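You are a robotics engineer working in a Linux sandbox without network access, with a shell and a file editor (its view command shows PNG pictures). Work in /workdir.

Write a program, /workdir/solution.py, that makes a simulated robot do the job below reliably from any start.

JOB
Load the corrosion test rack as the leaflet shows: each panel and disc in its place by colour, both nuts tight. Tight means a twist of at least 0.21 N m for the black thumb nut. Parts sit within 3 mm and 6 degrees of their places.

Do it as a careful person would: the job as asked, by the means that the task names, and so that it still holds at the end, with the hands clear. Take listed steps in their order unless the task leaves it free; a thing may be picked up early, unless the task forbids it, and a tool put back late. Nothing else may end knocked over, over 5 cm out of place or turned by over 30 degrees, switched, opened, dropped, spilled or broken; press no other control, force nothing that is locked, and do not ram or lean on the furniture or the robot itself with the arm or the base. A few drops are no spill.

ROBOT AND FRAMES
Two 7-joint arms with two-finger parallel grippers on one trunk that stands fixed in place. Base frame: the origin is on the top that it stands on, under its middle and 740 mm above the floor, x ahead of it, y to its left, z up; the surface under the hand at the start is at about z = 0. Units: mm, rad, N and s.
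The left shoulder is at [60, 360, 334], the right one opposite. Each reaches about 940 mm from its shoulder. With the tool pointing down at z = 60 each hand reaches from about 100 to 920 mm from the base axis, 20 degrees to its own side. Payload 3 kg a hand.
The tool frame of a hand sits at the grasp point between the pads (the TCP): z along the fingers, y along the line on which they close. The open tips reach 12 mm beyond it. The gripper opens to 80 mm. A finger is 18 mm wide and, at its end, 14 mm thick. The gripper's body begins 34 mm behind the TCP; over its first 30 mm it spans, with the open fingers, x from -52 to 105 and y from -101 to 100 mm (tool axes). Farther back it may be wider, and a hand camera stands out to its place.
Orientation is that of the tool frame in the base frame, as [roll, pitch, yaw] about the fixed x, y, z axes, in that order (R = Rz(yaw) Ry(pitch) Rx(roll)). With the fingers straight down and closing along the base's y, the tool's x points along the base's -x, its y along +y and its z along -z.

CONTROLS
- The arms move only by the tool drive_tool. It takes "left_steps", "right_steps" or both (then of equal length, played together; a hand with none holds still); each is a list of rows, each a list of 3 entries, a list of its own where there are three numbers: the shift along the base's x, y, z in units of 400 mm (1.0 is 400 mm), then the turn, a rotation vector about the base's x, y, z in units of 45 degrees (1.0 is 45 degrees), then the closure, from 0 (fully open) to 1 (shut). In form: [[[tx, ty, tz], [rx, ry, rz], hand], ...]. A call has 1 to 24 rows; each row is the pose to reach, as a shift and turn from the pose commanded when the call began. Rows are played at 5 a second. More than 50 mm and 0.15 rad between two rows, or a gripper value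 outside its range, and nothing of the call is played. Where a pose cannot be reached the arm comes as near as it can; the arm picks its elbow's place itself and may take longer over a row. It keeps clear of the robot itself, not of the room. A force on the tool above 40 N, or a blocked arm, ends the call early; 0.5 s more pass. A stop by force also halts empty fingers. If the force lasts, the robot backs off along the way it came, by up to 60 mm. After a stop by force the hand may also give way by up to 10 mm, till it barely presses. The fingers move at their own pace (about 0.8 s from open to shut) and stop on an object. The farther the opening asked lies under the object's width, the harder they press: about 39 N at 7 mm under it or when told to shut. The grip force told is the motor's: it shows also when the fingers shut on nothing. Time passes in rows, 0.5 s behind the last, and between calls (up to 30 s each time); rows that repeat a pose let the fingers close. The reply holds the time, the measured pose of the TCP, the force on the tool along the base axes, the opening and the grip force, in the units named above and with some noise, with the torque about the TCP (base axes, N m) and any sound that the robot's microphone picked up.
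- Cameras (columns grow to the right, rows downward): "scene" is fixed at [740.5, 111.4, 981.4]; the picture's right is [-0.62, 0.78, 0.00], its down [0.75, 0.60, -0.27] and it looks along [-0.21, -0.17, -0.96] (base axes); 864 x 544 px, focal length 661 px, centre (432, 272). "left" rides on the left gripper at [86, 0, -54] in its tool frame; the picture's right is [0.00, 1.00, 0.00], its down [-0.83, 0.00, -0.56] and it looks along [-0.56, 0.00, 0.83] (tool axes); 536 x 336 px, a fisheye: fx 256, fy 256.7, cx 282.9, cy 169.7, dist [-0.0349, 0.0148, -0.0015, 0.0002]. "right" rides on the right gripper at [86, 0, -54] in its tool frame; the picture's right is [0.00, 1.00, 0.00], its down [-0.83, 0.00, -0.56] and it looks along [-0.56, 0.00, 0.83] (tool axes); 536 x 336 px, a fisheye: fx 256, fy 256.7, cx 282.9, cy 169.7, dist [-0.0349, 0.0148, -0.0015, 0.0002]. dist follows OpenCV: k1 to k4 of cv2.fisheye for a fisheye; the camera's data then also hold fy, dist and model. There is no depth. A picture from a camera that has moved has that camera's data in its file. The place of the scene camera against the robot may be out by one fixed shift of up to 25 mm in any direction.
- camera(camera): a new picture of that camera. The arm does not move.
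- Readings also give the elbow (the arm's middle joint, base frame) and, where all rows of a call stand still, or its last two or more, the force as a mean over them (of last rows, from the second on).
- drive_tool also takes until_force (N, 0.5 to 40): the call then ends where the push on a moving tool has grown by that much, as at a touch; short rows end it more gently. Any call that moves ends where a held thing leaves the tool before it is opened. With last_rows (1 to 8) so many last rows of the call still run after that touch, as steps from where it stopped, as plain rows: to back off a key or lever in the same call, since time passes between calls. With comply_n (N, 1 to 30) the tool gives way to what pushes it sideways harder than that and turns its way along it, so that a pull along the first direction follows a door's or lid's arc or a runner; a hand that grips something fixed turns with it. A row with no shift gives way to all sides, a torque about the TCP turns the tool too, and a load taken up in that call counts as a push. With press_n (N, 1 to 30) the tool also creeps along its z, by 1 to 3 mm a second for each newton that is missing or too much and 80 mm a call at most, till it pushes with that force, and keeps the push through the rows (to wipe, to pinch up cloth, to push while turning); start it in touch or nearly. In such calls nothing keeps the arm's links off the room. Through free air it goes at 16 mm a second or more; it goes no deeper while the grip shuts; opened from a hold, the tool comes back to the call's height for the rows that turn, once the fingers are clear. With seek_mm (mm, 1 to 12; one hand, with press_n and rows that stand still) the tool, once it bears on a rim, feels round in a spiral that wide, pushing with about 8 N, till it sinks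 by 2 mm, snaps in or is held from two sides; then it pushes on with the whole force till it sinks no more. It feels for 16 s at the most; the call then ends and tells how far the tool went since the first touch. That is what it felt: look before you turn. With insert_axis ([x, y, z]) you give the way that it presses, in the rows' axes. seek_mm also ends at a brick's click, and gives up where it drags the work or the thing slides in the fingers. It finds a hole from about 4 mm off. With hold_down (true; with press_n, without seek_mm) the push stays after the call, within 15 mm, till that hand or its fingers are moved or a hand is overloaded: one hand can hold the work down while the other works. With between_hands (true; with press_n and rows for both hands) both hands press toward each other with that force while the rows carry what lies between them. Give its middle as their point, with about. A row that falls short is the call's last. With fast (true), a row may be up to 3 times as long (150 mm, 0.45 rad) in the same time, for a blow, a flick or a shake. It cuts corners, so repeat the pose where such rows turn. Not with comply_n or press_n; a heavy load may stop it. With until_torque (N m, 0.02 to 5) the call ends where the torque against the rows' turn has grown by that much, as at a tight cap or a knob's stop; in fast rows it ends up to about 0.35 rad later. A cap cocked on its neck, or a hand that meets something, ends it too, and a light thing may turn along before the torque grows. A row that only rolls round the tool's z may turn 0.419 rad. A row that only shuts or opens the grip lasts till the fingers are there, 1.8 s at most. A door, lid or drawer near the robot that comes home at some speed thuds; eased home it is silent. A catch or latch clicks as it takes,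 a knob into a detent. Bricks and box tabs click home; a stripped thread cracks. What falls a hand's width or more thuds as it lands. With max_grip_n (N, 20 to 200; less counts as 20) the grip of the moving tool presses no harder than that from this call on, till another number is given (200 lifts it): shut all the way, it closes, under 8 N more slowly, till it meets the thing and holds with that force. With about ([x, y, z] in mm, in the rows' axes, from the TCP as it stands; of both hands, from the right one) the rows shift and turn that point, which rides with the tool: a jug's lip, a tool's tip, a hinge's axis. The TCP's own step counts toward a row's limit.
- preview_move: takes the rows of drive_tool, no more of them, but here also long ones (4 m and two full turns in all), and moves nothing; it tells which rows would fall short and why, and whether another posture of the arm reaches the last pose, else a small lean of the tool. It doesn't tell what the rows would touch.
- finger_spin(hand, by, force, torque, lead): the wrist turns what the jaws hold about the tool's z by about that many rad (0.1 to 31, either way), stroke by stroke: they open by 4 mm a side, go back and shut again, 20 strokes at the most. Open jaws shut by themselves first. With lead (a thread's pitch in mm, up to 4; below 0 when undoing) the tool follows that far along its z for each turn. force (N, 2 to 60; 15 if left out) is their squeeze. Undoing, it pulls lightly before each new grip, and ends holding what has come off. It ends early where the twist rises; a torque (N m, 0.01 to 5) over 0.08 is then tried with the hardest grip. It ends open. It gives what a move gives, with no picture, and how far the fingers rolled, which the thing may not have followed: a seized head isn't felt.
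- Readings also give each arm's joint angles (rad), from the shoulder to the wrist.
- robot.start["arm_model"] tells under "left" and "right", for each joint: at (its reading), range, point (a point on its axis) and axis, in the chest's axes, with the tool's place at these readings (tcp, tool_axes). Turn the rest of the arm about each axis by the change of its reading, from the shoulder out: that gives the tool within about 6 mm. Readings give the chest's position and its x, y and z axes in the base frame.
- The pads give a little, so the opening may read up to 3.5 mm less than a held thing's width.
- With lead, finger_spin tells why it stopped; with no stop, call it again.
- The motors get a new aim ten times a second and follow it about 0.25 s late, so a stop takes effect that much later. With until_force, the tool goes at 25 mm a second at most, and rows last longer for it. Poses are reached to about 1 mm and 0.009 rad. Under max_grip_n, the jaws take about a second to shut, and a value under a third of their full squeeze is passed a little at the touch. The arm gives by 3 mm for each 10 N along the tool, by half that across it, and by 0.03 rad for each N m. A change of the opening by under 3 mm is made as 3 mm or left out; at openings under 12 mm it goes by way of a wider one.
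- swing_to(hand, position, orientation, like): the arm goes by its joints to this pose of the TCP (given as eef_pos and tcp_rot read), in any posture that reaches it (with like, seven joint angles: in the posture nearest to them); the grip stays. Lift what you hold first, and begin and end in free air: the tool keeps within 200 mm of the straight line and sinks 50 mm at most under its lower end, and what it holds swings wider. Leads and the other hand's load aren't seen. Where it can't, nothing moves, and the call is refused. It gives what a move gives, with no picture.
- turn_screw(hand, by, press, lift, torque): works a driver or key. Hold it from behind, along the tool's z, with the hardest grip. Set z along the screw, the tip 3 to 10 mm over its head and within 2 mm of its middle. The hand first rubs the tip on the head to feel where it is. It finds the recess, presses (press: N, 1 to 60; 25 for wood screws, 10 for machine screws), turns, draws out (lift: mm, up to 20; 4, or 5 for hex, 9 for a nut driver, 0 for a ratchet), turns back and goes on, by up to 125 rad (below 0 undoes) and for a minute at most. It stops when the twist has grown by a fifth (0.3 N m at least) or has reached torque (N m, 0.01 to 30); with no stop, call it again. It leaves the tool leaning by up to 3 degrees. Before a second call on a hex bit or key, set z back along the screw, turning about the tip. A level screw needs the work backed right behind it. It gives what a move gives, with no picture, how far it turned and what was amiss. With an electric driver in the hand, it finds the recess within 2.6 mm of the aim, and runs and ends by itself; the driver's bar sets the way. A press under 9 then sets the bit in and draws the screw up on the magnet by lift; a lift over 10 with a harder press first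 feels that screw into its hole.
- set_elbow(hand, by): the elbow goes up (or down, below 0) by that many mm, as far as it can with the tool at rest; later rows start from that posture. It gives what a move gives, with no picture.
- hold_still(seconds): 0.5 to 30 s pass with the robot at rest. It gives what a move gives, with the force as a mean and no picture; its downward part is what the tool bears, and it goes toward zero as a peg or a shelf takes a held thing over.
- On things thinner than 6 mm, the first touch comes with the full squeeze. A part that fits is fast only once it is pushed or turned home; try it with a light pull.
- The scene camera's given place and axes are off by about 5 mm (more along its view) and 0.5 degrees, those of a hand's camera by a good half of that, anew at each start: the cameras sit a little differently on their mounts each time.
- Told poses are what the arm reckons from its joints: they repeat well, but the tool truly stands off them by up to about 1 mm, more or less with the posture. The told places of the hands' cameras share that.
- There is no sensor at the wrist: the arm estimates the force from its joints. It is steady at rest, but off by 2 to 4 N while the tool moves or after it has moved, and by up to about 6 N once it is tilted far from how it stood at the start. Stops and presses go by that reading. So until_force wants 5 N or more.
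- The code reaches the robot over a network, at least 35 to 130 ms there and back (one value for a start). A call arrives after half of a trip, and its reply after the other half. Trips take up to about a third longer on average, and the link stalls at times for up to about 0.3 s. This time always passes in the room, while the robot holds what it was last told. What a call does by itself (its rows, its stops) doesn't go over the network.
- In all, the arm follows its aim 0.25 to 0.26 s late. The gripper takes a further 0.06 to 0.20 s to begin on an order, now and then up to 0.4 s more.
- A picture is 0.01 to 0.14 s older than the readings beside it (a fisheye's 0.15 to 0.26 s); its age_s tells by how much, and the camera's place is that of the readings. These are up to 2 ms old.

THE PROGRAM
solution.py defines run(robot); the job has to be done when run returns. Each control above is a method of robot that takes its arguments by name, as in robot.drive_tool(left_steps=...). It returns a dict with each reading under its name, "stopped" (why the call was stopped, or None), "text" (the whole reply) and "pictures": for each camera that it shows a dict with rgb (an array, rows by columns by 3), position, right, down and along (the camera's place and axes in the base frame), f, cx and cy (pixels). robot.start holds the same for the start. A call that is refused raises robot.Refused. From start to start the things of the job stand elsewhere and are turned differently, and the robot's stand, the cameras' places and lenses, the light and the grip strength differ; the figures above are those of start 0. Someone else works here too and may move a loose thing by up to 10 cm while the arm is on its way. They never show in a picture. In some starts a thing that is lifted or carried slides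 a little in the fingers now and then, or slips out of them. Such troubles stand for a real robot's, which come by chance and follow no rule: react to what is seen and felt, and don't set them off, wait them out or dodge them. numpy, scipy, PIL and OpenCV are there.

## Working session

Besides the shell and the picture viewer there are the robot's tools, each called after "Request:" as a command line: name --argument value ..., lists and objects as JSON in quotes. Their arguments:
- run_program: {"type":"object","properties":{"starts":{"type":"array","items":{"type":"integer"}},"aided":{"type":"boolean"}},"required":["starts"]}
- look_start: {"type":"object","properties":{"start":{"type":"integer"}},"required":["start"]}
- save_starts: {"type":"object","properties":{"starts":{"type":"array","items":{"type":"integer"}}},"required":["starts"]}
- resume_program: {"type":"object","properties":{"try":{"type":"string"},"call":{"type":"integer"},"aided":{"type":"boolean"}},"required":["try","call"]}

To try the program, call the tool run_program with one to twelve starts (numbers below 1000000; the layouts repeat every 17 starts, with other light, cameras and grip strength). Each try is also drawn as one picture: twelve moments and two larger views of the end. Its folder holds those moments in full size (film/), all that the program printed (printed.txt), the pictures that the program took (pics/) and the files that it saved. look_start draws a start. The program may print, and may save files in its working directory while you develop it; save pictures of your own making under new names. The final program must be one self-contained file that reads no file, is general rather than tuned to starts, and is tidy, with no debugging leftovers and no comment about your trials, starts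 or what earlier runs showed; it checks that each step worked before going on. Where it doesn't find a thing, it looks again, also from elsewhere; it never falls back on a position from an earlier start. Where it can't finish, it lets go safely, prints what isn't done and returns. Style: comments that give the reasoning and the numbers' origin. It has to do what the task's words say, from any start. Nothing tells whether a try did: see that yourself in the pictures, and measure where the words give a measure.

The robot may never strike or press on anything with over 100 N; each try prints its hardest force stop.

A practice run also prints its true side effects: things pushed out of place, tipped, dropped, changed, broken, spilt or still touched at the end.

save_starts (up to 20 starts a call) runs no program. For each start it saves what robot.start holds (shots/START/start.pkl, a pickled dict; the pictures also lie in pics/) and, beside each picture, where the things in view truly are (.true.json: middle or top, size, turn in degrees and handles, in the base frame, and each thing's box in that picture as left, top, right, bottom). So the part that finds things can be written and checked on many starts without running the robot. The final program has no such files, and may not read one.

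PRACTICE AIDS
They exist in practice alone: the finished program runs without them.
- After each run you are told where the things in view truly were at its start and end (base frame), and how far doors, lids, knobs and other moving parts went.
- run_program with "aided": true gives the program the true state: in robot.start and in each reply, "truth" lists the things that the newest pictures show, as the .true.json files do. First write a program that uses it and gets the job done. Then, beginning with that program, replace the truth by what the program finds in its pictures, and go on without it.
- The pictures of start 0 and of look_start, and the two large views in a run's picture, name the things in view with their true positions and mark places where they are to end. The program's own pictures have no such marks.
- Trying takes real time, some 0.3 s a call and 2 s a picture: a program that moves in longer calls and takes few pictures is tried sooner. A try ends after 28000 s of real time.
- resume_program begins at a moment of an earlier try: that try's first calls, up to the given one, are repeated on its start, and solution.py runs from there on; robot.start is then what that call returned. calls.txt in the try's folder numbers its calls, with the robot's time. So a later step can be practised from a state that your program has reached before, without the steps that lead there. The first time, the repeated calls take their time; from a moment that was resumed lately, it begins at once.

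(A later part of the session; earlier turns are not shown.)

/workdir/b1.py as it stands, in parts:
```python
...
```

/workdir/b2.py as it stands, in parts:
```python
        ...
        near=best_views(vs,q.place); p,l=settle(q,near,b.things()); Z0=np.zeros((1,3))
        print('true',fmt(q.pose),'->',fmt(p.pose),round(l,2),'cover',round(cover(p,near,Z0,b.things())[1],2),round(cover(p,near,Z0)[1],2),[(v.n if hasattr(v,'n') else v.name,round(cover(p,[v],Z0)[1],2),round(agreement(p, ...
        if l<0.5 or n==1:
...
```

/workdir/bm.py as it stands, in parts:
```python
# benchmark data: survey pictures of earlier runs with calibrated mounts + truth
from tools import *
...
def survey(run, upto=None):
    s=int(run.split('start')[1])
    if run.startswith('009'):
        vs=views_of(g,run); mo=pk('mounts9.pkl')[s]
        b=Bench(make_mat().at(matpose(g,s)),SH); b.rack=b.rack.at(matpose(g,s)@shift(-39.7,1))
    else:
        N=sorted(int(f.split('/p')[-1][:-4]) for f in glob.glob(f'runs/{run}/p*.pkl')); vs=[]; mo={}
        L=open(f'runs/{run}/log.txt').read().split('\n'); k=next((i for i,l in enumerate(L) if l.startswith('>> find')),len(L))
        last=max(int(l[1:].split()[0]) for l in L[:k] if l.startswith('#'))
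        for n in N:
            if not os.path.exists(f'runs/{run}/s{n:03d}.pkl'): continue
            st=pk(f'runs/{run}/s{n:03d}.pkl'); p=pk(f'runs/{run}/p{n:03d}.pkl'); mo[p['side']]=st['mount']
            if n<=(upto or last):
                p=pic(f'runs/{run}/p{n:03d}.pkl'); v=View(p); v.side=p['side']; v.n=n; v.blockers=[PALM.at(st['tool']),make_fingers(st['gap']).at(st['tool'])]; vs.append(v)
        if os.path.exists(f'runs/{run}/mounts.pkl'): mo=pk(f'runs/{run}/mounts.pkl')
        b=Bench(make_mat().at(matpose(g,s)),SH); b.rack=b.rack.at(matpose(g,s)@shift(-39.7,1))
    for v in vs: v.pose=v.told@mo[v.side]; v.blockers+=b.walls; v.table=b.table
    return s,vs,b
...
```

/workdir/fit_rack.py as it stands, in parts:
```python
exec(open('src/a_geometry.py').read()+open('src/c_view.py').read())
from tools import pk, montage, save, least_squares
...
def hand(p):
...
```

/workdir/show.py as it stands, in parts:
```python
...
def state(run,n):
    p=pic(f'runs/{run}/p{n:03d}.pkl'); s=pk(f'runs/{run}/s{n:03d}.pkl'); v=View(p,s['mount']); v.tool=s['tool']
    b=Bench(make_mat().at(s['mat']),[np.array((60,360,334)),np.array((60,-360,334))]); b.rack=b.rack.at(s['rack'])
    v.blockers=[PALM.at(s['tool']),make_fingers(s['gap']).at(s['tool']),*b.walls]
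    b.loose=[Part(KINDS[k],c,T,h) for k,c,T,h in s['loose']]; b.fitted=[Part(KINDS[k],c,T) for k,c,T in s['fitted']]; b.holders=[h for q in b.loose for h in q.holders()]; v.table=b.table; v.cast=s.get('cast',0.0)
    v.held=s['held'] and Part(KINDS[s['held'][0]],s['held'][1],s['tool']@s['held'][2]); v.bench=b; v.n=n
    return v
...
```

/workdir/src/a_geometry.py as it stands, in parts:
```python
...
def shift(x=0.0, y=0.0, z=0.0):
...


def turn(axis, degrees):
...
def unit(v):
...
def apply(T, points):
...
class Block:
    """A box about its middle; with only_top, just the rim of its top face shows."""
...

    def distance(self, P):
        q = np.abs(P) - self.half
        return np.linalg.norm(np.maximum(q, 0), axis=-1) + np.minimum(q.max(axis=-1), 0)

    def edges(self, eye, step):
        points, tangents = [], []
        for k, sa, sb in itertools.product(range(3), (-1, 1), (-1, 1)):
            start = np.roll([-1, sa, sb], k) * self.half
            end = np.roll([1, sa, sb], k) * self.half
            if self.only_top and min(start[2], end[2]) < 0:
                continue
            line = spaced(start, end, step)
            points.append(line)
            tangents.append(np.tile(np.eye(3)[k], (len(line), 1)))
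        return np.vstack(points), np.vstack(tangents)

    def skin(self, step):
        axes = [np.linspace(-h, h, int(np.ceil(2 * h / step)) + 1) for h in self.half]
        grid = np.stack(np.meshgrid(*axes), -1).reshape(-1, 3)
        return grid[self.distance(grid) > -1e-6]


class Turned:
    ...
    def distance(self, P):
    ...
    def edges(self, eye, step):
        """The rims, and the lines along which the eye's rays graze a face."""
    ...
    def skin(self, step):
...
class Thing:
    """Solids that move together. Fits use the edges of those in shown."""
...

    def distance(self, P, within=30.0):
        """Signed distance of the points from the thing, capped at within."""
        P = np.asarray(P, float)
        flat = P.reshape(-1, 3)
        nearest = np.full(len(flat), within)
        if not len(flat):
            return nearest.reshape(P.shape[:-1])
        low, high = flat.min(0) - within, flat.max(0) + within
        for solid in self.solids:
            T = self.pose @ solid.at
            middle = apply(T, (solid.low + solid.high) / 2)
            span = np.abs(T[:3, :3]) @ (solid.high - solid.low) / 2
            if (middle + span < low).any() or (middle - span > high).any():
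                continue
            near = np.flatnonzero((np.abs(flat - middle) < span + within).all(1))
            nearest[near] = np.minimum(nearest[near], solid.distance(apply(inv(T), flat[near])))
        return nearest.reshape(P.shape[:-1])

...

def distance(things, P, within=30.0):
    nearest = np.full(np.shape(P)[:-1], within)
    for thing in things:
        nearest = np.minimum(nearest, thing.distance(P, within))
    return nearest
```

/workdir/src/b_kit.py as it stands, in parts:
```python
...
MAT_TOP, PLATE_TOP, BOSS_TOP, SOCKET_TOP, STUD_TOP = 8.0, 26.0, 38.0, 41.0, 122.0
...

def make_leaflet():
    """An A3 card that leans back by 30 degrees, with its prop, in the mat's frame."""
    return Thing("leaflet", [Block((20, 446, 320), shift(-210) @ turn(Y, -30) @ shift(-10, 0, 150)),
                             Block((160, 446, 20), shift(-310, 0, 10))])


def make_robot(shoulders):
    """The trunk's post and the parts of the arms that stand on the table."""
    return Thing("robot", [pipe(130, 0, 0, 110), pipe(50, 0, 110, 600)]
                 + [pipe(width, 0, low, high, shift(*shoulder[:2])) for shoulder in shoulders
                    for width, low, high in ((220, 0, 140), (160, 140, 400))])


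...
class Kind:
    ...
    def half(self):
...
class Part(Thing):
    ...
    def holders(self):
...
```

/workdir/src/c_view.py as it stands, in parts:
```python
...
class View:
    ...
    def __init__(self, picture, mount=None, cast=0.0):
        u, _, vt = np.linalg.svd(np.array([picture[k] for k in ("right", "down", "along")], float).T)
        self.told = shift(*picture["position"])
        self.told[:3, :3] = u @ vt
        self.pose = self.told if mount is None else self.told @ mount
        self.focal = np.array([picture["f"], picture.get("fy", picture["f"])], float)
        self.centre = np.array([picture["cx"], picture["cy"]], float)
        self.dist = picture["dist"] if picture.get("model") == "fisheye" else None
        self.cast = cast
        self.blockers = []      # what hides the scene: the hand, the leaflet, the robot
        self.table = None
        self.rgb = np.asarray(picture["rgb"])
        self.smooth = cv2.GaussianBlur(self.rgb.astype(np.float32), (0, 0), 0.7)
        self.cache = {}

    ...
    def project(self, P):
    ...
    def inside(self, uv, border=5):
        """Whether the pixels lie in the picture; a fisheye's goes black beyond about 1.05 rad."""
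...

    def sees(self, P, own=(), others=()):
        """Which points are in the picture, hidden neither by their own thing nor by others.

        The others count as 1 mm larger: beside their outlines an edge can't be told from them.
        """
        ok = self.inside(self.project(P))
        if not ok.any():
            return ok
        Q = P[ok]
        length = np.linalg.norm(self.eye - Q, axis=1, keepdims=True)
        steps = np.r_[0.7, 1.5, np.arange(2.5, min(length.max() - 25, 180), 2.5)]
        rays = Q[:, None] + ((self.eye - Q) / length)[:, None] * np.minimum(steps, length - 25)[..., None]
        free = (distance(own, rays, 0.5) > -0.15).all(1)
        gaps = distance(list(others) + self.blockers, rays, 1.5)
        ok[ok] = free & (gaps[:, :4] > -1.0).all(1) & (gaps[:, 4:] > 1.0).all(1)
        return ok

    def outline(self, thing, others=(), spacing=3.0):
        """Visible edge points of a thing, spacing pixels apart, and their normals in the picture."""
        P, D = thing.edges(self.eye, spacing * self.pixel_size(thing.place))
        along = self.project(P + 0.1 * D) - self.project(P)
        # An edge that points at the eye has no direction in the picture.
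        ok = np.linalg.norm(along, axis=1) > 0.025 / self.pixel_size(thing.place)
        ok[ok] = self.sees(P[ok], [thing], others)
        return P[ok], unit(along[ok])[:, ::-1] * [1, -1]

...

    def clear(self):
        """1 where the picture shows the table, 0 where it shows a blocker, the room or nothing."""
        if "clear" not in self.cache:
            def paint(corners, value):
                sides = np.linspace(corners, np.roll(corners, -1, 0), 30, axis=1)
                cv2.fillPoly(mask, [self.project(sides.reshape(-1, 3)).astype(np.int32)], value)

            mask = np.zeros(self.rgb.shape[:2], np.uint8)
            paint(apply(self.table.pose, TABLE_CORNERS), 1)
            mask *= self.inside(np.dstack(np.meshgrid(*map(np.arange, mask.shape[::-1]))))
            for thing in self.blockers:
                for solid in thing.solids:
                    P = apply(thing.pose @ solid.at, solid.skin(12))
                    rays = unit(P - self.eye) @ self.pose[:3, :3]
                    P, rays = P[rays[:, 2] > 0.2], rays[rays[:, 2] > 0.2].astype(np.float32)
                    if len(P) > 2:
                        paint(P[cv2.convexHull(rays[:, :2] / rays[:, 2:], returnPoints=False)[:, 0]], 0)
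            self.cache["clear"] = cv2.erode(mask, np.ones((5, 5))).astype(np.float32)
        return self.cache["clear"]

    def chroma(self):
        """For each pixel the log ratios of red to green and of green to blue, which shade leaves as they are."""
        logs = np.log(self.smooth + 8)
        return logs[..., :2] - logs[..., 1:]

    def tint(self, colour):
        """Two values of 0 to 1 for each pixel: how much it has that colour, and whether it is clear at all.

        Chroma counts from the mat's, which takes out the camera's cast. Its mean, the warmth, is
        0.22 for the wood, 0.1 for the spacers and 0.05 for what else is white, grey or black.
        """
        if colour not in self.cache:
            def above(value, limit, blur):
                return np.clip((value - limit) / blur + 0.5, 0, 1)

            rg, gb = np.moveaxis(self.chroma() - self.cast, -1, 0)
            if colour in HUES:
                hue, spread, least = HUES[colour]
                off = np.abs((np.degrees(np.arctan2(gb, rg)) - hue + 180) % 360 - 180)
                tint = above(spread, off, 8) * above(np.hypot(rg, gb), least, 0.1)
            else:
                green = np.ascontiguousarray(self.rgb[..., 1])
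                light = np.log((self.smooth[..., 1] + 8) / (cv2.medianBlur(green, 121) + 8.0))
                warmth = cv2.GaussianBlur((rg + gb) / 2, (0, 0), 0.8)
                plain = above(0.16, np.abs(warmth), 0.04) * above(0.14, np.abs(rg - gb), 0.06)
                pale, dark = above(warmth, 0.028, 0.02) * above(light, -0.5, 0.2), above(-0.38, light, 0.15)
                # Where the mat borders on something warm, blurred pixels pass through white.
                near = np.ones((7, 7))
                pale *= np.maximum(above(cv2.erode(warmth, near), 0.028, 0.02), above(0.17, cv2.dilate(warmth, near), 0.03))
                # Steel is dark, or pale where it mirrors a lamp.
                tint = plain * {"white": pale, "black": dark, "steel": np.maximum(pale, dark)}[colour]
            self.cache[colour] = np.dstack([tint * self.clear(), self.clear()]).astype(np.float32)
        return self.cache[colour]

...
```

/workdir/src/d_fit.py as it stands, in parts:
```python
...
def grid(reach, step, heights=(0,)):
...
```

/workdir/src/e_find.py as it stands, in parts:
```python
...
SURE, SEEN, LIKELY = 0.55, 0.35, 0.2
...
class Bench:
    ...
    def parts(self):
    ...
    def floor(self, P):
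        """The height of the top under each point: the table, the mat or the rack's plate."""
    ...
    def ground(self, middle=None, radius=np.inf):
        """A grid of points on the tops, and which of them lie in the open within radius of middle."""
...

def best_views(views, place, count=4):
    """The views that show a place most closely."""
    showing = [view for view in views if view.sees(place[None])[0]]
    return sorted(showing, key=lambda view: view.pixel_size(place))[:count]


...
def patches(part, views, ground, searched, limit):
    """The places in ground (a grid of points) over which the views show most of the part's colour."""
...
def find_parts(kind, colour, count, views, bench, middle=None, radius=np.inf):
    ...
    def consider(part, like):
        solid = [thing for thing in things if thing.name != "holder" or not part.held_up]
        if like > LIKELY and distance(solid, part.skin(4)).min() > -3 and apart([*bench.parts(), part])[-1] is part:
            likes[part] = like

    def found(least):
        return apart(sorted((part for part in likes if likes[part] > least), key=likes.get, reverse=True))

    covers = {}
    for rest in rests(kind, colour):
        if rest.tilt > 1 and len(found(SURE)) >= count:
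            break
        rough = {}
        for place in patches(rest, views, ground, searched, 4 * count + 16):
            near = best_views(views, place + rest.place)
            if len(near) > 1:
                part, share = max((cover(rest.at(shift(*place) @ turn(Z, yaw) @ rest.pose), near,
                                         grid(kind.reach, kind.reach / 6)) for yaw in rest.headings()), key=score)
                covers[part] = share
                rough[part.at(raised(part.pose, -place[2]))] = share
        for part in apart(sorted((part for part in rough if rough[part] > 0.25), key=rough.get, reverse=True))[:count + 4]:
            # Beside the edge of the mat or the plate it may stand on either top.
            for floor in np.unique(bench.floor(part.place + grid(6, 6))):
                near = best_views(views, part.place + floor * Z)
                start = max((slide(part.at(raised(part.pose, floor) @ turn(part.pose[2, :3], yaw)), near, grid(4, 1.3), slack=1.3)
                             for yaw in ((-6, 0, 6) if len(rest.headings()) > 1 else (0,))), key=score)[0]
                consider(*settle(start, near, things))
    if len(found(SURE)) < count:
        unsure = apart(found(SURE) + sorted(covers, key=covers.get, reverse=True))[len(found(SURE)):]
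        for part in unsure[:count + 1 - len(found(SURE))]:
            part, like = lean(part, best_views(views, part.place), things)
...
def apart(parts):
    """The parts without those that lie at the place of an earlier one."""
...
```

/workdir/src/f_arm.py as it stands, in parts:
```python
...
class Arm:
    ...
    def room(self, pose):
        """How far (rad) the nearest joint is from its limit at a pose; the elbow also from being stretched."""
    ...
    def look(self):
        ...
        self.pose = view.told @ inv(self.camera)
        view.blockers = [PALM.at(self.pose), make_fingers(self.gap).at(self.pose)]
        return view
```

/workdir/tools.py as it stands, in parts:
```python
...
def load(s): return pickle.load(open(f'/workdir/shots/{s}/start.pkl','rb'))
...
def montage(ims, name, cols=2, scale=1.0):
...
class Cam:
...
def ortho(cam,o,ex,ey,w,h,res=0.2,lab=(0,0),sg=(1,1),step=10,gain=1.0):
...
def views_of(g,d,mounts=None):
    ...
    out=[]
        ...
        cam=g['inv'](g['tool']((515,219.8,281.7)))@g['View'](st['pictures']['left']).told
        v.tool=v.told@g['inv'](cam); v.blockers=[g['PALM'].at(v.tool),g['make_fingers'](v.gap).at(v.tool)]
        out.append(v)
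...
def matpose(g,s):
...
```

View /workdir/v/m.png

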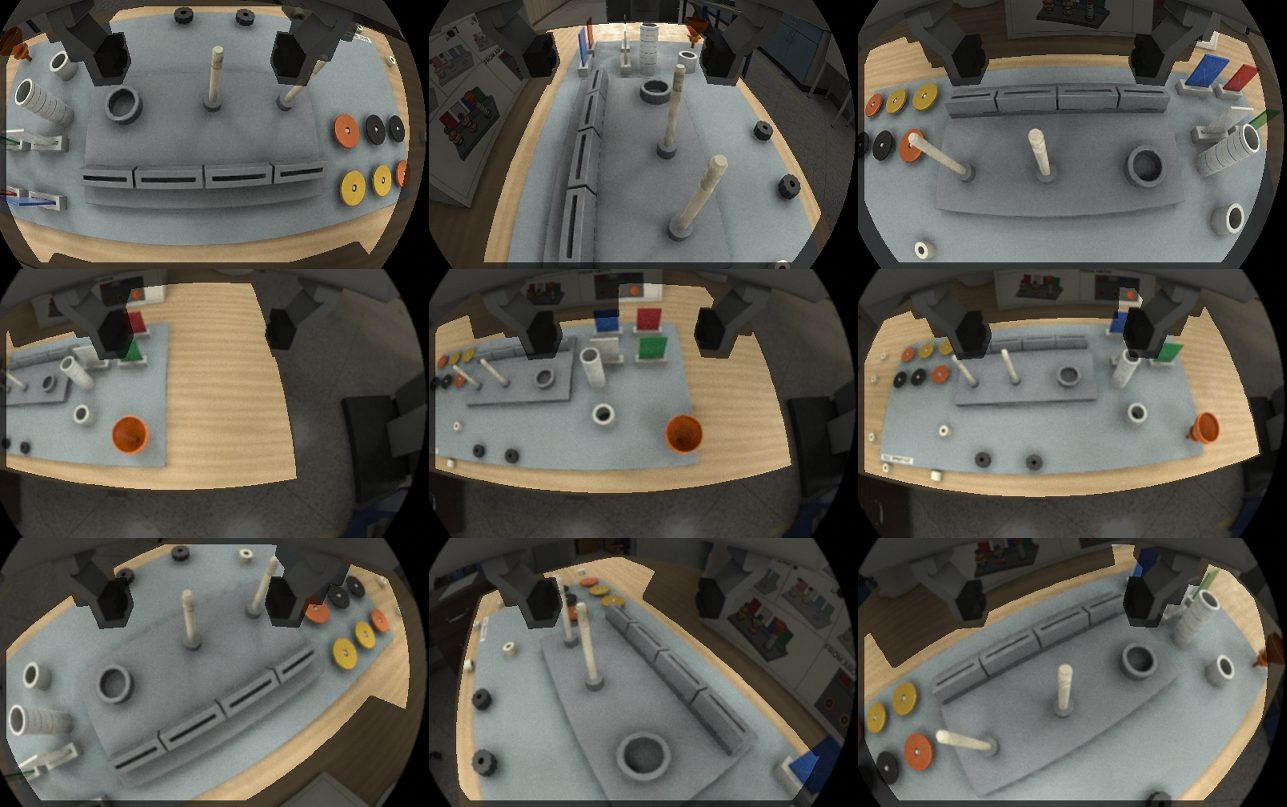

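```bash
cd /workdir; cat > b4.py <<'E'
from bm import *
ims=[]
for L in range(17):
    st=load(L); M=matpose(g,L); best=None
    c=Cam(st['pictures']['scene'])
    F=M@shift(-210)@turn(Y,-30)
    im=ortho(c,apply(F,(0,-420,330)),F[:3,1],-F[:3,2],840,380,res=2.2,lab=(-420,330),sg=(1,-1),step=100)
    cv2.putText(im,str(L),(40,40),0,0.8,(255,0,0),2); ims.append(im)
montage(ims,'m.png',4)
E
python3 b4.py
```

```text
(no output)
```

View /workdir/v/m.png

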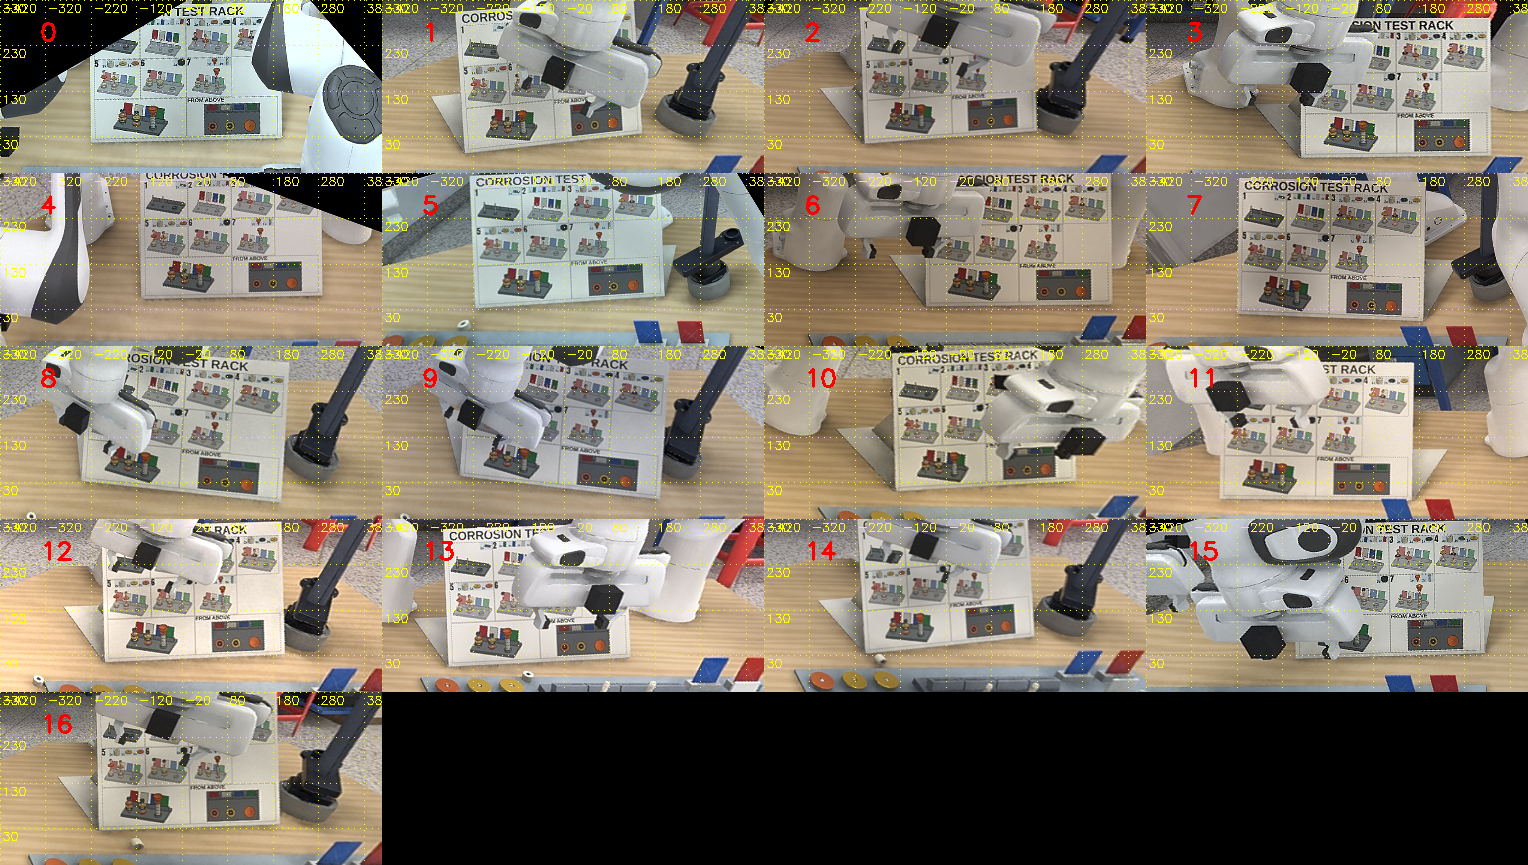

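```bash
cd /workdir; python3 - <<'E'
p='src/a_geometry.py'; s=open(p).read()
a=s.index('    def distance(self, P, within=30.0):'); b=s.index('    def edges(self, eye, step):\n        points, tangents = [], []\n        for solid in self.shown')
s=s[:a]+'''    def distance(self, P, within=30.0):
        return distance([self], P, within)

'''+s[b:]
a=s.index('def distance(things, P, within=30.0):')
s=s[:a]+'''def distance(things, P, within=30.0):
    """Signed distance of the points from the nearest of the things, capped at within."""
    columns = np.asarray(P, float).reshape(-1, 3).T.copy()
    nearest = np.full(columns.shape[1], float(within))
    low, high = columns.min(1, initial=np.inf) - within, columns.max(1, initial=-np.inf) + within
    for thing in things:
        for solid in thing.solids:
            T = thing.pose @ solid.at
            R, origin = T[:3, :3], T[:3, 3:]
            middle, span = R @ (solid.low + solid.high) / 2 + T[:3, 3], np.abs(R) @ (solid.high - solid.low) / 2
            if (middle + span > low).all() and (middle - span < high).all():
                near = np.flatnonzero((np.abs(columns - middle[:, None]) < (span + within)[:, None]).all(0))
                if len(near):
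                    nearest[near] = np.minimum(nearest[near], solid.distance(R.T @ (columns[:, near] - origin)))
    return nearest.reshape(np.shape(P)[:-1])
'''
s=s.replace('''    def distance(self, P):
        q = np.abs(P) - self.half
        return np.linalg.norm(np.maximum(q, 0), axis=-1) + np.minimum(q.max(axis=-1), 0)''','''    def distance(self, columns):
        q = np.abs(columns) - self.half[:, None]
        return np.linalg.norm(np.maximum(q, 0), axis=0) + np.minimum(q.max(axis=0), 0)''')
s=s.replace("return grid[self.distance(grid) > -1e-6]","return grid[self.distance(grid.T) > -1e-6]")
s=s.replace('''    def distance(self, P):
        r, z = np.hypot(P[..., 0], P[..., 1]), P[..., 2]''','''    def distance(self, columns):
        r, z = np.hypot(*columns[:2]), columns[2]''')
open(p,'w').write(s)
p='src/b_kit.py'; s=open(p).read()
a=s.index('def make_leaflet():'); b=s.index('def make_robot(')
s=s[:a]+'''def make_leaflet():
    """The room that the leaflet may take, in the mat's frame: a propped card that leans back by 30 degrees."""
    return Thing("leaflet", [Block((20, 650, 320), shift(-210, 25) @ turn(Y, -30) @ shift(-10, 0, 150)),
                             Block((160, 650, 20), shift(-310, 25, 10))])


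'''+s[b:]
open(p,'w').write(s)
E
(timeout 500 python3 b1.py 0 1 2 3 4 5 6 7 > o1.txt 2>&1 & timeout 500 python3 b1.py 8 9 10 11 12 13 14 > o2.txt 2>&1; wait); cat o1.txt o2.txt
```

```text
009_start35 33s rep:0.61 blp:0.62 grp:0.70 orf:0.67 cod:0.74,0.73 brd:0.73,0.61 wht:0.58,|0.21 whp:0.55 whc: MISSING whs:0.70,0.68,0.66,0.64,0.60,0.43,|0.26(68)t90 bln:0.60,0.39,|0.32t90 std:0.81,0.75
009_start36 17s rep:0.59 blp:0.59 grp:0.67 orf:0.63 cod:0.76,0.72 brd:0.74,0.62 wht:0.61,|0.22 whp:0.55 whc:0.65 whs:0.65,0.63,0.61,0.61,0.57,0.56,|0.24(30),0.23(56) bln:0.80,0.78,|0.39,0.22 std:0.80,0.76,|0.46(344)!H,0.31(465),0.22(478)
009_start37 25s rep:0.61 blp:0.71 grp:0.63 orf:0.70 cod:0.72,0.71 brd:0.75,0.72 wht:0.64 whp:0.51 whc:0.70 whs:0.64,0.63,0.63,0.61,0.61,0.54,|0.25(35)t90 bln:0.79,0.61,|0.37,0.24,0.21 std:0.78,0.76,|0.38(471)!H
009_start38 34s rep:0.67 blp:0.55 grp:0.57 orf:0.53,|0.29t180,0.22t180 cod:0.73,0.71 brd:0.77,0.75 wht:0.49,|0.22,0.22t90 whp:0.55 whc:0.60 whs:0.65,0.65,0.62,0.60,0.59,0.57 bln:0.74,0.62,|0.40,0.24 std:0.78,0.74,|0.27(470)!H
009_start39 39s rep:0.45 blp:0.63(3) grp:0.67 orf:0.66 cod:0.75,0.69 brd:0.68,0.59 wht:0.52,|0.21 whp:0.55 whc: MISSING whs:0.66,0.64,0.62,0.60,0.51,0.50,|0.21(35) bln:0.79,0.56,|0.42,0.28 std:0.82,0.73,|0.46(344)!H
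009_start40 30s rep:0.75 blp:0.62 grp:0.61 orf:0.58 cod:0.74,0.73 brd:0.76,0.70 wht:0.48,|0.24t90 whp:0.56 whc: MISSING whs:0.69,0.69,0.65,0.63,0.63,0.53,|0.22(359),0.22(28)t90 bln:0.81,0.81,|0.36 std:0.76,0.73
009_start41 38s rep:0.44(4) blp:0.59 grp:0.69 orf:0.69 cod:0.73,0.72 brd:0.74,0.60 wht:0.54,|0.24t90 whp:0.54 whc:0.61,|0.21 whs:0.65,0.65,0.62,0.44,0.36,0.21(52)t90,|0.20(806) bln:0.76,0.70,|0.39,0.26 std:0.81,0.72,|0.40(464),0.22(204)!H
009_start48 28s rep:0.73 blp:0.67 grp:0.59 orf:0.66 cod:0.75,0.68 brd:0.74,0.62 wht:0.55 whp:0.53 whc:0.52 whs:0.69,0.68,0.63,0.60,0.58,0.52,|0.23(119)t90,0.20(72)t90 bln:0.77,0.77,|0.26,0.22,0.21 std:0.82,0.74,|0.33(464)
009_start49 27s rep:0.65 blp:0.64 grp:0.50 orf:0.65 cod:0.73,0.72 brd:0.73,0.70 wht:0.59 whp:0.47 whc:0.66 whs:0.62,0.60,0.60,0.60,0.54,0.53(5)t62,|0.25(80)t90 bln:0.78,0.75,|0.41,0.24 std:0.78,0.76,|0.33(201),0.20(444)
015_start0 29s rep:0.73 blp:0.66 grp:0.75 orf:0.62 cod:0.74,0.74 brd:0.76,0.64 wht:0.68 whp:0.54 whc: MISSING whs:0.63,0.60,0.59,0.58,0.49,0.39 bln:0.81,0.80,|0.37,0.23 std:0.77,0.72
015_start52 46s rep:0.36(30)t5!H,|0.28(25) blp:0.22(5)t22!H grp:0.63(3) orf:0.66 cod:0.72,0.72 brd:0.68,0.64(3) wht:0.53 whp:0.48(3),|0.22(132)t90!H whc: MISSING whs:0.63,0.60,0.59,0.58,0.55,0.48,|0.29(450),0.24(68)t90 bln:0.64,0.48t33,|0.47t90,0.27t90,0.27t90,0.21t180 std:0.77,0.70
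015_start64 32s rep:0.72 blp:0.66 grp:0.74 orf:0.74 cod:0.72,0.70 brd:0.74,0.62 wht:0.64t90,|0.38 whp:0.54,|0.41(287) whc:0.60,|0.40,0.39 whs:0.67,0.64,0.62,0.61,0.61,0.56 bln:0.71,0.61t180,|0.43,0.30t90,0.30t90,0.27t90 std:0.74,0.71,|0.37(471)!H
015_start65 24s rep:0.51(17) blp:0.76 grp:0.75 orf:0.70 cod:0.75,0.64 brd:0.73,0.57 wht:0.66,|0.23 whp:0.55 whc:0.66 whs:0.67,0.64,0.64,0.61,0.56,0.50,|0.24(82)t90,0.24(74)t90 bln:0.79,0.76,|0.26,0.25 std:0.77,0.71,|0.46(345)!H,0.40(464)
015_start66 28s rep:0.56 blp:0.69 grp:0.50(8)t6!H orf:0.70 cod:0.74,0.72 brd:0.75,0.74 wht:0.60 whp:0.48 whc:0.67 whs:0.64,0.64,0.64,0.56,0.56(3),0.50,|0.20(34)t90,0.20(38)t90 bln:0.78,0.76,|0.42,0.24 std:0.73,0.73,|0.43(535)!H,0.36(475)!H,0.28(202)!H
015_start67 36s rep:0.57 blp:0.67 grp:0.66 orf:0.69 cod:0.75,0.69 brd:0.68,0.60 wht:0.66,|0.21 whp:0.29(11) whc:0.26 whs:0.73,0.72,0.70,0.70,0.51,0.42(3),|0.21(326) bln:0.81,0.49,|0.35t90,0.35t90,0.34t90,0.24t90 std:0.78,0.70,|0.47(344)!H
```

```bash
cd /workdir; sed -i 's/round(cover(p,\[v\],Z0)\[1\],2),round(agreement(p,\[v\]),2))/float(round(cover(p,[v],Z0)[1],2)),float(round(agreement(p,[v]),2)))/' b2.py; sed -i 's/^if ims: montage.*/if ims: montage(ims,os.environ.get("O","m.png"),8)/' b2.py; O=a.png python3 b2.py 015_start52 red panel 1; O=b.png python3 b2.py 015_start52 blue panel 1; O=c.png python3 b2.py 015_start65 red panel 1; O=d.png python3 b2.py 015_start67 white panel 1; O=e.png python3 b2.py 009_start41 white spacer 6;  python3 -c "
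import cv2,numpy as np
cv2.imwrite('v/m.png',np.vstack([cv2.imread(f'v/{c}.png') for c in 'abcde']))"
```

```text
found [140.8 138.8 75.3] z[0.08 0.01 1.00] h22.0 0.36
found [107.2 122.0 48.1] z[-0.00 0.00 1.00] h43.4 0.28
true [131.0 131.0 48.0] z[0.00 0.00 1.00] h45.0 -> [128.2 134.2 48.0] z[0.00 0.00 1.00] h43.6 0.46 cover 0.51 0.51 [(34, 0.36, 0.35), (19, 0.0, 0.35), (16, 0.0, 0.07), (25, 0.57, 0.57)]
found [190.4 68.9 52.1] z[0.34 -0.16 0.93] h43.1 0.22
true [191.0 71.0 48.0] z[0.00 0.00 1.00] h45.0 -> [189.9 72.9 47.6] z[0.00 -0.00 1.00] h42.5 0.44 cover 0.56 0.56 [(34, 0.57, 0.63), (19, 0.0, 0.18), (37, 0.41, 0.43), (16, 0.0, 0.17)]
found [150.6 88.3 47.9] z[0.00 -0.00 1.00] h30.6 0.51
true [166.0 95.0 48.0] z[0.00 0.00 1.00] h45.0 -> [164.3 96.7 47.8] z[0.00 0.00 1.00] h45.5 0.61 cover 0.6 0.6 [(37, 0.33, 0.32), (25, 0.6, 0.61), (19, 0.0, 0.06), (28, 0.66, 0.66)]
found [272.4 306.6 48.1] z[0.00 -0.00 1.00] h17.8 0.35
found [287.4 81.0 48.2] z[-0.01 -0.01 1.00] h44.6 0.29
true [279.0 88.0 48.0] z[0.00 0.00 1.00] h45.0 -> [279.4 87.7 48.1] z[0.01 0.00 1.00] h44.9 0.55 cover 0.48 0.43 [(36, 0.55, 0.55), (13, 0.32, 0.41), (19, -0.0, 0.23), (39, 0.28, 0.46)]
found [644.3 -101.9 15.9] z[-0.00 0.00 1.00] h-4.7 0.65
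found [615.1 -324.6 8.0] z[0.00 0.00 1.00] h-5.2 0.65
found [723.5 -217.8 7.9] z[0.00 0.00 1.00] h-7.4 0.62
found [677.6 -3.5 8.1] z[0.00 0.00 1.00] h-0.4 0.44
found [255.1 114.0 17.9] z[0.74 0.68 0.00] h45.1 0.39
found [702.3 -57.1 16.1] z[-0.00 0.00 1.00] h-1.0 0.36
found [207.2 53.7 15.9] z[-0.00 0.00 1.00] h1.8 0.26
found [197.8 166.3 15.7] z[-0.00 0.00 1.00] h0.9 0.23
found [757.1 -122.9 18.2] z[-0.95 0.32 0.00] h167.6 0.21
true [746.0 -73.0 8.0] z[0.00 0.00 1.00] h0.0 -> [745.7 -73.9 8.0] z[-0.00 -0.00 1.00] h0.1 0.38 cover 0.55 0.3 [('p007', 0.3, 0.61), ('p004', -0.16, 0.2), ('p010', 0.0, 0.1), ('p040', 0.21, 0.45)]
true [723.0 -217.0 8.0] z[0.00 0.00 1.00] h0.0 -> [723.5 -217.7 7.9] z[0.00 0.00 1.00] h-7.7 0.62 cover 0.68 0.66 [('p004', 0.57, 0.61), ('p007', 0.63, 0.57), ('p046', 0.26, 0.31), ('p010', 0.51, 0.58)]
true [615.0 -324.0 8.0] z[0.00 0.00 1.00] h0.0 -> [615.0 -324.7 7.8] z[0.00 0.00 1.00] h7.2 0.64 cover 0.71 0.66 [('p004', 0.59, 0.64), ('p007', 0.65, 0.59), ('p013', 0.41, 0.37), ('p010', 0.43, 0.59)]
true [703.0 -57.0 16.0] z[0.00 0.00 1.00] h0.0 -> [702.3 -57.2 16.1] z[-0.00 0.00 1.00] h-0.7 0.36 cover 0.46 0.5 [('p007', 0.42, 0.62), ('p010', 0.0, 0.15), ('p004', 0.0, 0.11), ('p040', 0.45, 0.46)]
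true [644.0 -101.0 16.0] z[0.00 0.00 1.00] h0.0 -> [644.3 -101.9 15.9] z[-0.00 0.00 1.00] h-5.4 0.65 cover 0.84 0.85 [('p046', 0.7, 0.51), ('p013', 0.0, 0.6), ('p007', 0.71, 0.6), ('p010', 0.71, 0.6)]
true [679.0 -3.0 9.0] z[0.57 0.82 0.00] h55.0 -> [678.1 -4.7 9.0] z[0.58 0.82 -0.00] h-127.4 0.49 cover 0.56 0.53 [('p016', 0.28, 0.31), ('p007', 0.41, 0.55), ('p010', 0.52, 0.48), ('p004', 0.24, 0.34)]
```

View /workdir/v/m.png

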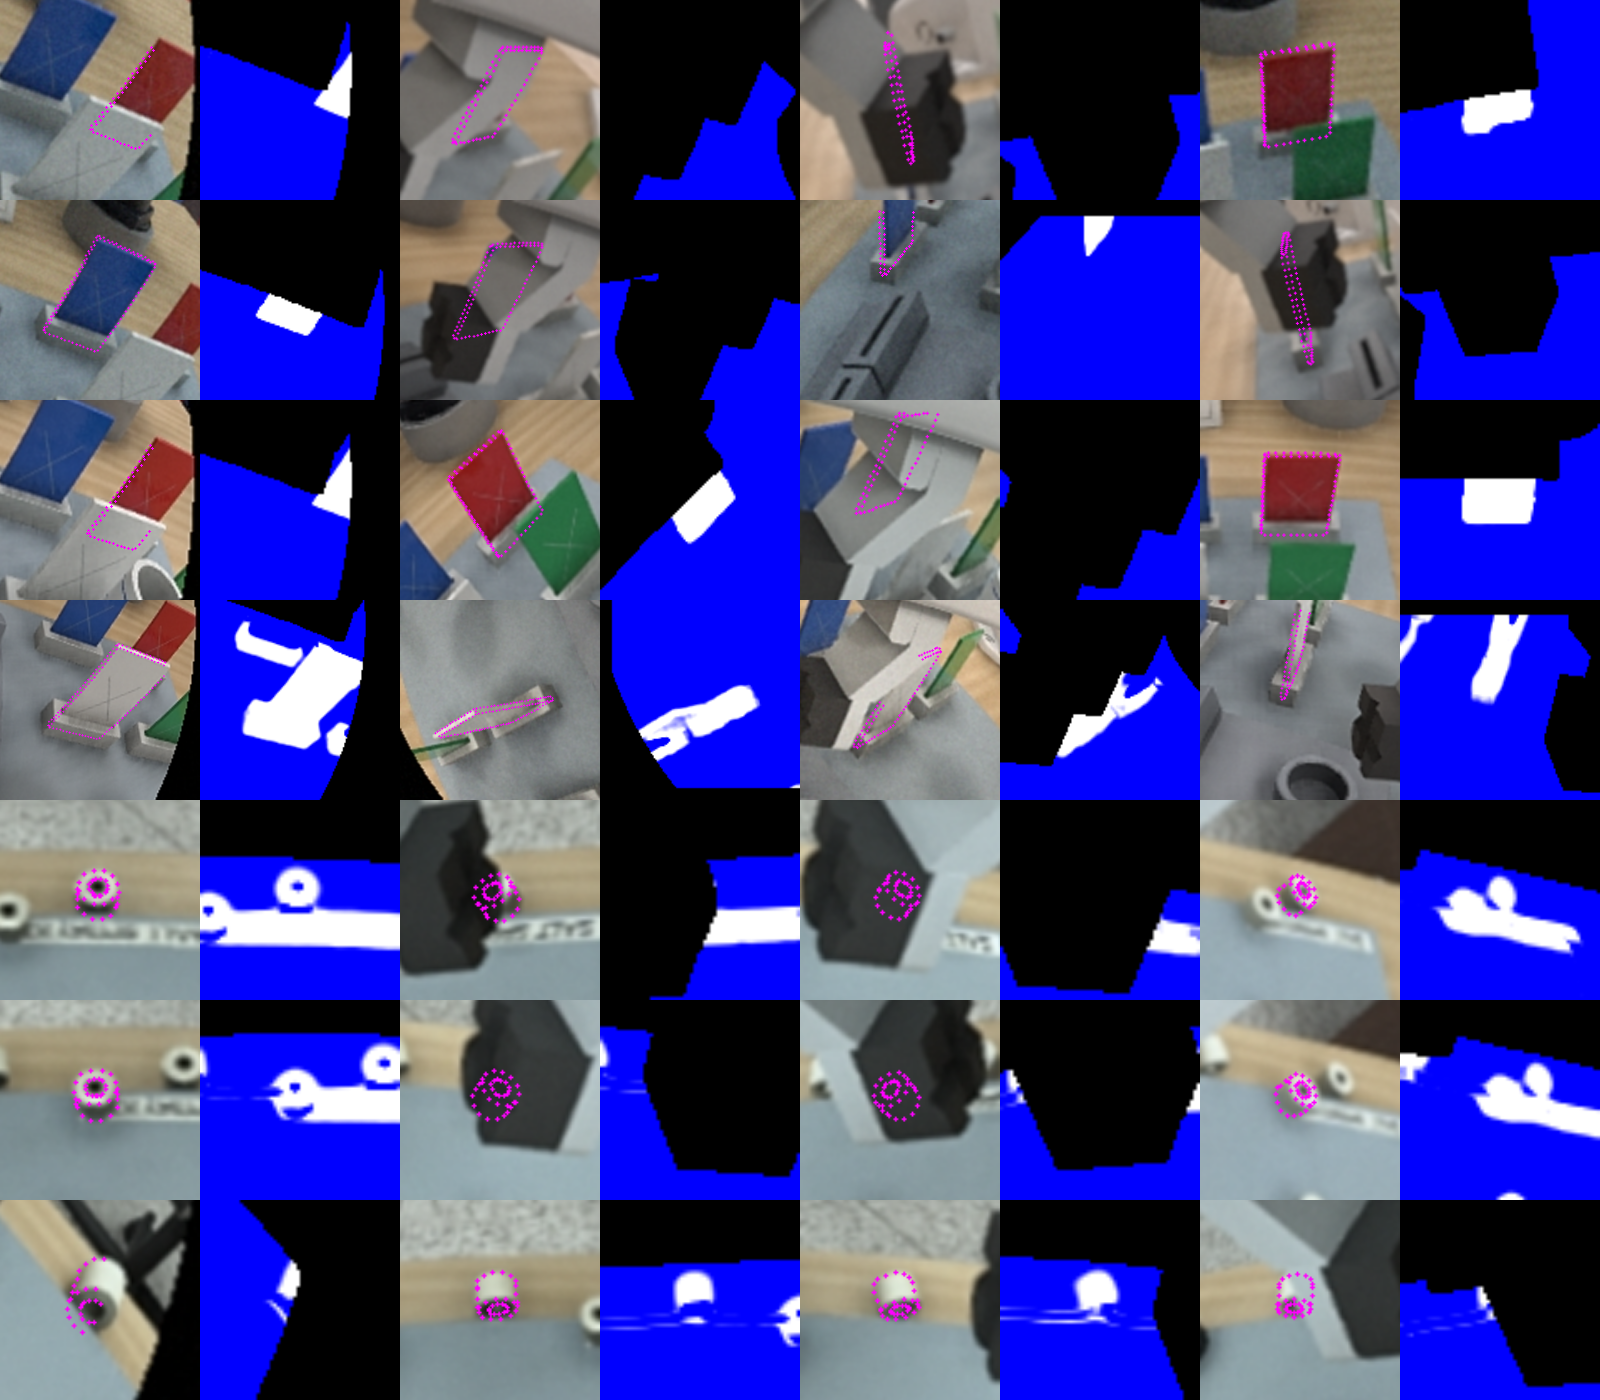

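```bash
cd /workdir; python3 - <<'E'
p='src/c_view.py'; s=open(p).read()
s=s.replace('''        self.blockers = []      # what hides the scene: the hand, the leaflet, the robot
        self.table = None
''','''        self.hand = []      # what shows of the hand that carries the camera
        self.bench = None
''')
a=s.index('    def sees(self'); b=s.index('    def outline(self')
s=s[:a]+'''    def sees(self, P, own=(), others=()):
        """Which points are in the picture, hidden neither by their own thing nor by others or the hand.

        These count as 1 mm larger: beside their outlines an edge can't be told from them.
        """
        ok = self.inside(self.project(P))
        Q = P[ok][:, None]
        length = np.linalg.norm(self.eye - Q, axis=2, keepdims=True)
        back = (self.eye - Q) / length
        # Things lie within 180 mm of the point, the fingers 50 to 140 mm from the camera.
        near = np.minimum(np.r_[0.7, 1.5, np.arange(2.5, 180, 2.5)][:, None], length - 25)
        far = np.maximum(length - np.arange(50, 140, 2.5)[:, None], 0.7)
        free = (distance(own, Q + back * near, 0.5) > -0.15).all(1)
        for things, steps in ((others, near), (self.hand, far)):
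            free &= (distance(things, Q + back * steps, 1.5) > np.where(steps[..., 0] < 6, -1, 1)).all(1)
        ok[ok] = free
        return ok

'''+s[b:]
a=s.index('    def clear(self):'); b=s.index('    def chroma(self):')
s=s[:a]+'''    def hull(self, P):
        """1 within the convex hull of the points, whose sides are curved in a fisheye's picture."""
        mask = np.zeros(self.rgb.shape[:2], np.uint8)
        rays = (unit(P - self.eye) @ self.pose[:3, :3]).astype(np.float32)
        P, rays = P[rays[:, 2] > 0.2], rays[rays[:, 2] > 0.2]
        if len(P) > 2:
            corners = P[cv2.convexHull(rays[:, :2] / rays[:, 2:], returnPoints=False)[:, 0]]
            sides = np.linspace(corners, np.roll(corners, -1, 0), 30, axis=1).reshape(-1, 3)
            cv2.fillPoly(mask, [self.project(sides).astype(np.int32)], 1)
        return mask

    def masks(self):
        """1 where the picture shows the scene and not the hand; 1 where it shows the table and not the room."""
        if "masks" not in self.cache:
            def without(mask, things):
                for thing in things:
                    for solid in thing.solids:
                        mask = mask > self.hull(apply(thing.pose @ solid.at, solid.skin(12)))
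                return cv2.erode(mask.astype(np.uint8), np.ones((5, 5)))

            scene = without(self.inside(np.dstack(np.meshgrid(*map(np.arange, self.rgb.shape[1::-1])))), self.hand)
            table = without(self.hull(self.bench.ground()[0][::5, ::5].reshape(-1, 3) * [1, 1, 0]), self.bench.walls)
            self.cache["masks"] = scene, scene & table
        return self.cache["masks"]

'''+s[b:]
s=s.replace('''how much it has that colour, and whether it is clear at all.''','''how much it has that colour, and whether it can tell at all.''')
s=s.replace('''            rg, gb = np.moveaxis(self.chroma() - self.cast, -1, 0)
''','''            rg, gb = np.moveaxis(self.chroma() - self.cast, -1, 0)
            scene, table = self.masks()
''')
s=s.replace('''"steel": np.maximum(pale, dark)}''','''"steel": np.maximum(pale * table, dark)}''')
s=s.replace('''            self.cache[colour] = np.dstack([tint * self.clear(), self.clear()]).astype(np.float32)''','''            # The floor, the leaflet and the robot are white, too.
            telling = table if colour == "white" else scene
            self.cache[colour] = np.dstack([tint * telling, telling]).astype(np.float32)''')
open(p,'w').write(s)
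p='src/e_find.py'; s=open(p).read()
s=s.replace("def best_views(views, place, count=4):","def best_views(views, place, count=5):")
s=s.replace('''        solid = [thing for thing in things if thing.name != "holder" or not part.held_up]
        if like > LIKELY and distance(solid, part.skin(4)).min() > -3 and apart([*bench.parts(), part])[-1] is part:
            likes[part] = like''','''        solid = [thing for thing in things if thing.name != "holder" or not part.held_up]
        fits = distance(solid, part.skin(4)).min() > -3 and distance(solid, part.skin(4) if not part.held_up else part.holders()[0].skin(4)).min() > -3
        if like > LIKELY and fits and apart([*bench.parts(), part])[-1] is part:
            likes[part] = like''')
s=s.replace('''        fits = distance(solid, part.skin(4)).min() > -3 and distance(solid, part.skin(4) if not part.held_up else part.holders()[0].skin(4)).min() > -3
        if like > LIKELY and fits and apart([*bench.parts(), part])[-1] is part:''','''        if like > LIKELY and distance(solid, part.skin(4)).min() > -2.5 and apart([*bench.parts(), part])[-1] is part:''')
s=s.replace('''        for place in patches(rest, views, ground, searched, 4 * count + 16):''','''        where = searched & (ground[..., 2] == MAT_TOP) if rest.held_up else searched
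        for place in patches(rest, views, ground, where, 4 * count + 16):''')
s=s.replace('''            for floor in np.unique(bench.floor(part.place + grid(6, 6))):''','''            for floor in [MAT_TOP] if rest.held_up else np.unique(bench.floor(part.place + grid(6, 6))):''')
open(p,'w').write(s)
s=open('bm.py').read()
s=s.replace("v.blockers+=b.walls; v.table=b.table","v.bench=b").replace("v.blockers=","v.hand=")
open('bm.py','w').write(s)
s=open('tools.py').read().replace("v.blockers=","v.hand="); open('tools.py','w').write(s)
s=open('show.py').read().replace("v.blockers=","v.hand=").replace(",*b.walls]","]").replace("v.table=b.table; ",""); open('show.py','w').write(s)
s=open('src/f_arm.py').read().replace("view.blockers =","view.hand ="); open('src/f_arm.py','w').write(s)
E
(timeout 550 python3 b1.py 0 1 2 3 4 5 6 7 > o1.txt 2>&1 & timeout 550 python3 b1.py 8 9 10 11 12 13 14 > o2.txt 2>&1; wait); cat o1.txt o2.txt | sed 's/,0\.2[0-9][^, ]*//g'
```

```text
009_start35 28s rep:0.71 blp:0.69 grp:0.69 orf:0.68 cod:0.75,0.73 brd:0.76,0.72 wht:0.59,|0.21 whp:0.54 whc: MISSING whs:0.69,0.65,0.64,0.62,0.62,0.56 bln:0.76,0.74,|0.32 std:0.80,0.78,|0.46(343)!H
009_start36 24s rep:0.70 blp:0.72 grp:0.67 orf:0.70 cod:0.74,0.73 brd:0.77,0.71 wht:0.62 whp:0.56 whc:0.68 whs:0.71,0.66,0.61,0.60,0.58,0.49,|0.30(32)t90 bln:0.80,0.78,|0.42 std:0.78,0.78,|0.48(344)!H,0.37(464)
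009_start37 25s rep:0.70 blp:0.68 grp:0.63 orf:0.71 cod:0.75,0.71 brd:0.76,0.74 wht:0.64 whp:0.54 whc:0.72 whs:0.72,0.63,0.62,0.62,0.61,0.61 bln:0.79,0.78,|0.40 std:0.76,0.76,|0.33(471)!H
009_start38 29s rep:0.68 blp:0.66 grp:0.59 orf:0.70 cod:0.74,0.73 brd:0.77,0.75 wht:0.54,|0.24t90 whp:0.56 whc:0.68 whs:0.69,0.63,0.60,0.59,0.58,0.55 bln:0.79,0.75,|0.44 std:0.78,0.76,|0.42(462)
009_start39 30s rep:0.68 blp:0.71(3) grp:0.65 orf:0.69 cod:0.72,0.72 brd:0.75,0.69 wht:0.60 whp:0.52 whc:0.25 whs:0.66,0.63,0.62,0.60,0.56 bln:0.74,0.72,|0.32 std:0.79,0.77,|0.46(344)!H,0.32(461)
009_start40 20s rep:0.77 blp:0.73 grp:0.64 orf:0.70 cod:0.76,0.73 brd:0.77,0.74 wht:0.62,|0.22 whp:0.59 whc: MISSING whs:0.71,0.68,0.66,0.64,0.64,0.62,|0.27(358) bln:0.82,0.81,|0.42 std:0.75,0.74
009_start41 31s rep:0.64 blp:0.65 grp:0.67 orf:0.68 cod:0.73,0.70 brd:0.78,0.72 wht:0.58 whp:0.54,|0.23(530)t90!H whc:0.63 whs:0.66,0.61,0.59,0.57,0.49,|0.24(805) bln:0.78,0.75,|0.27 std:0.77,0.75,|0.34(464)
009_start48 30s rep:0.72 blp:0.72 grp:0.60 orf:0.66 cod:0.74,0.72 brd:0.76,0.71 wht:0.61 whp:0.51 whc:0.66 whs:0.70,0.64,0.59,0.58,0.57,0.49,|0.26(118)t90 bln:0.79,0.76,|0.26 std:0.79,0.77,|0.32(465)
009_start49 31s rep:0.67 blp:0.64 grp:0.56 orf:0.67 cod:0.73,0.71 brd:0.74,0.73 wht:0.61 whp:0.48,|0.38(560)t90!H whc:0.68 whs:0.68,0.60,0.58,0.58,0.55(4)t61,0.55,|0.30(79)t90 bln:0.78,0.77,|0.39 std:0.79,0.75,|0.41(463)
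015_start0 33s rep:0.78 blp:0.75 grp:0.76 orf:0.72 cod:0.75,0.71 brd:0.78,0.74 wht:0.66 whp:0.55 whc: MISSING whs:0.68,0.61,0.60,0.58,0.57,0.46 bln:0.81,0.80,|0.38 std:0.76,0.75
015_start52 31s rep:0.59(5) blp:0.70(4) grp:0.60(4) orf:0.67 cod:0.73,0.69 brd:0.76,0.75 wht:0.55 whp:0.45 whc: MISSING whs:0.65,0.65,0.64,0.61,0.57,0.54,|0.24(68)t90 bln:0.76,0.74,|0.44 std:0.75,0.72,|0.42(345)!H
015_start64 30s rep:0.79 blp:0.74 grp:0.75 orf:0.72 cod:0.74,0.71 brd:0.76,0.72 wht:0.72t90,|0.39 whp:0.57,|0.33(273) whc:0.70,|0.45,0.45 whs:0.69,0.65,0.63,0.61,0.60,0.59 bln:0.78,0.65t180,|0.43,0.34t90 std:0.73,0.72,|0.44(468)!H
015_start65 30s rep:0.75(3) blp:0.77 grp:0.74 orf:0.69 cod:0.72,0.71 brd:0.74,0.68 wht:0.66 whp:0.38(8) whc:0.67 whs:0.72,0.66,0.64,0.63,0.61,0.48(3),|0.24(82)t90 bln:0.79,0.79,|0.26 std:0.79,0.74,|0.47(345)!H,0.30(464)
015_start66 25s rep:0.77 blp:0.71 grp:0.70 orf:0.70 cod:0.73,0.71 brd:0.74,0.74 wht:0.60 whp:0.50 whc:0.68 whs:0.64,0.61,0.59,0.59,0.56,0.55(3) bln:0.80,0.78,|0.45 std:0.76,0.74,|0.42(463)
015_start67 26s rep:0.72 blp:0.75 grp:0.68 orf:0.71 cod:0.75,0.73 brd:0.79,0.71 wht:0.68 whp:0.58 whc:0.34 whs:0.74,0.71,0.71,0.71,0.61,0.40(3) bln:0.82,0.57,|0.29 std:0.80,0.77,|0.47(344)!H
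```

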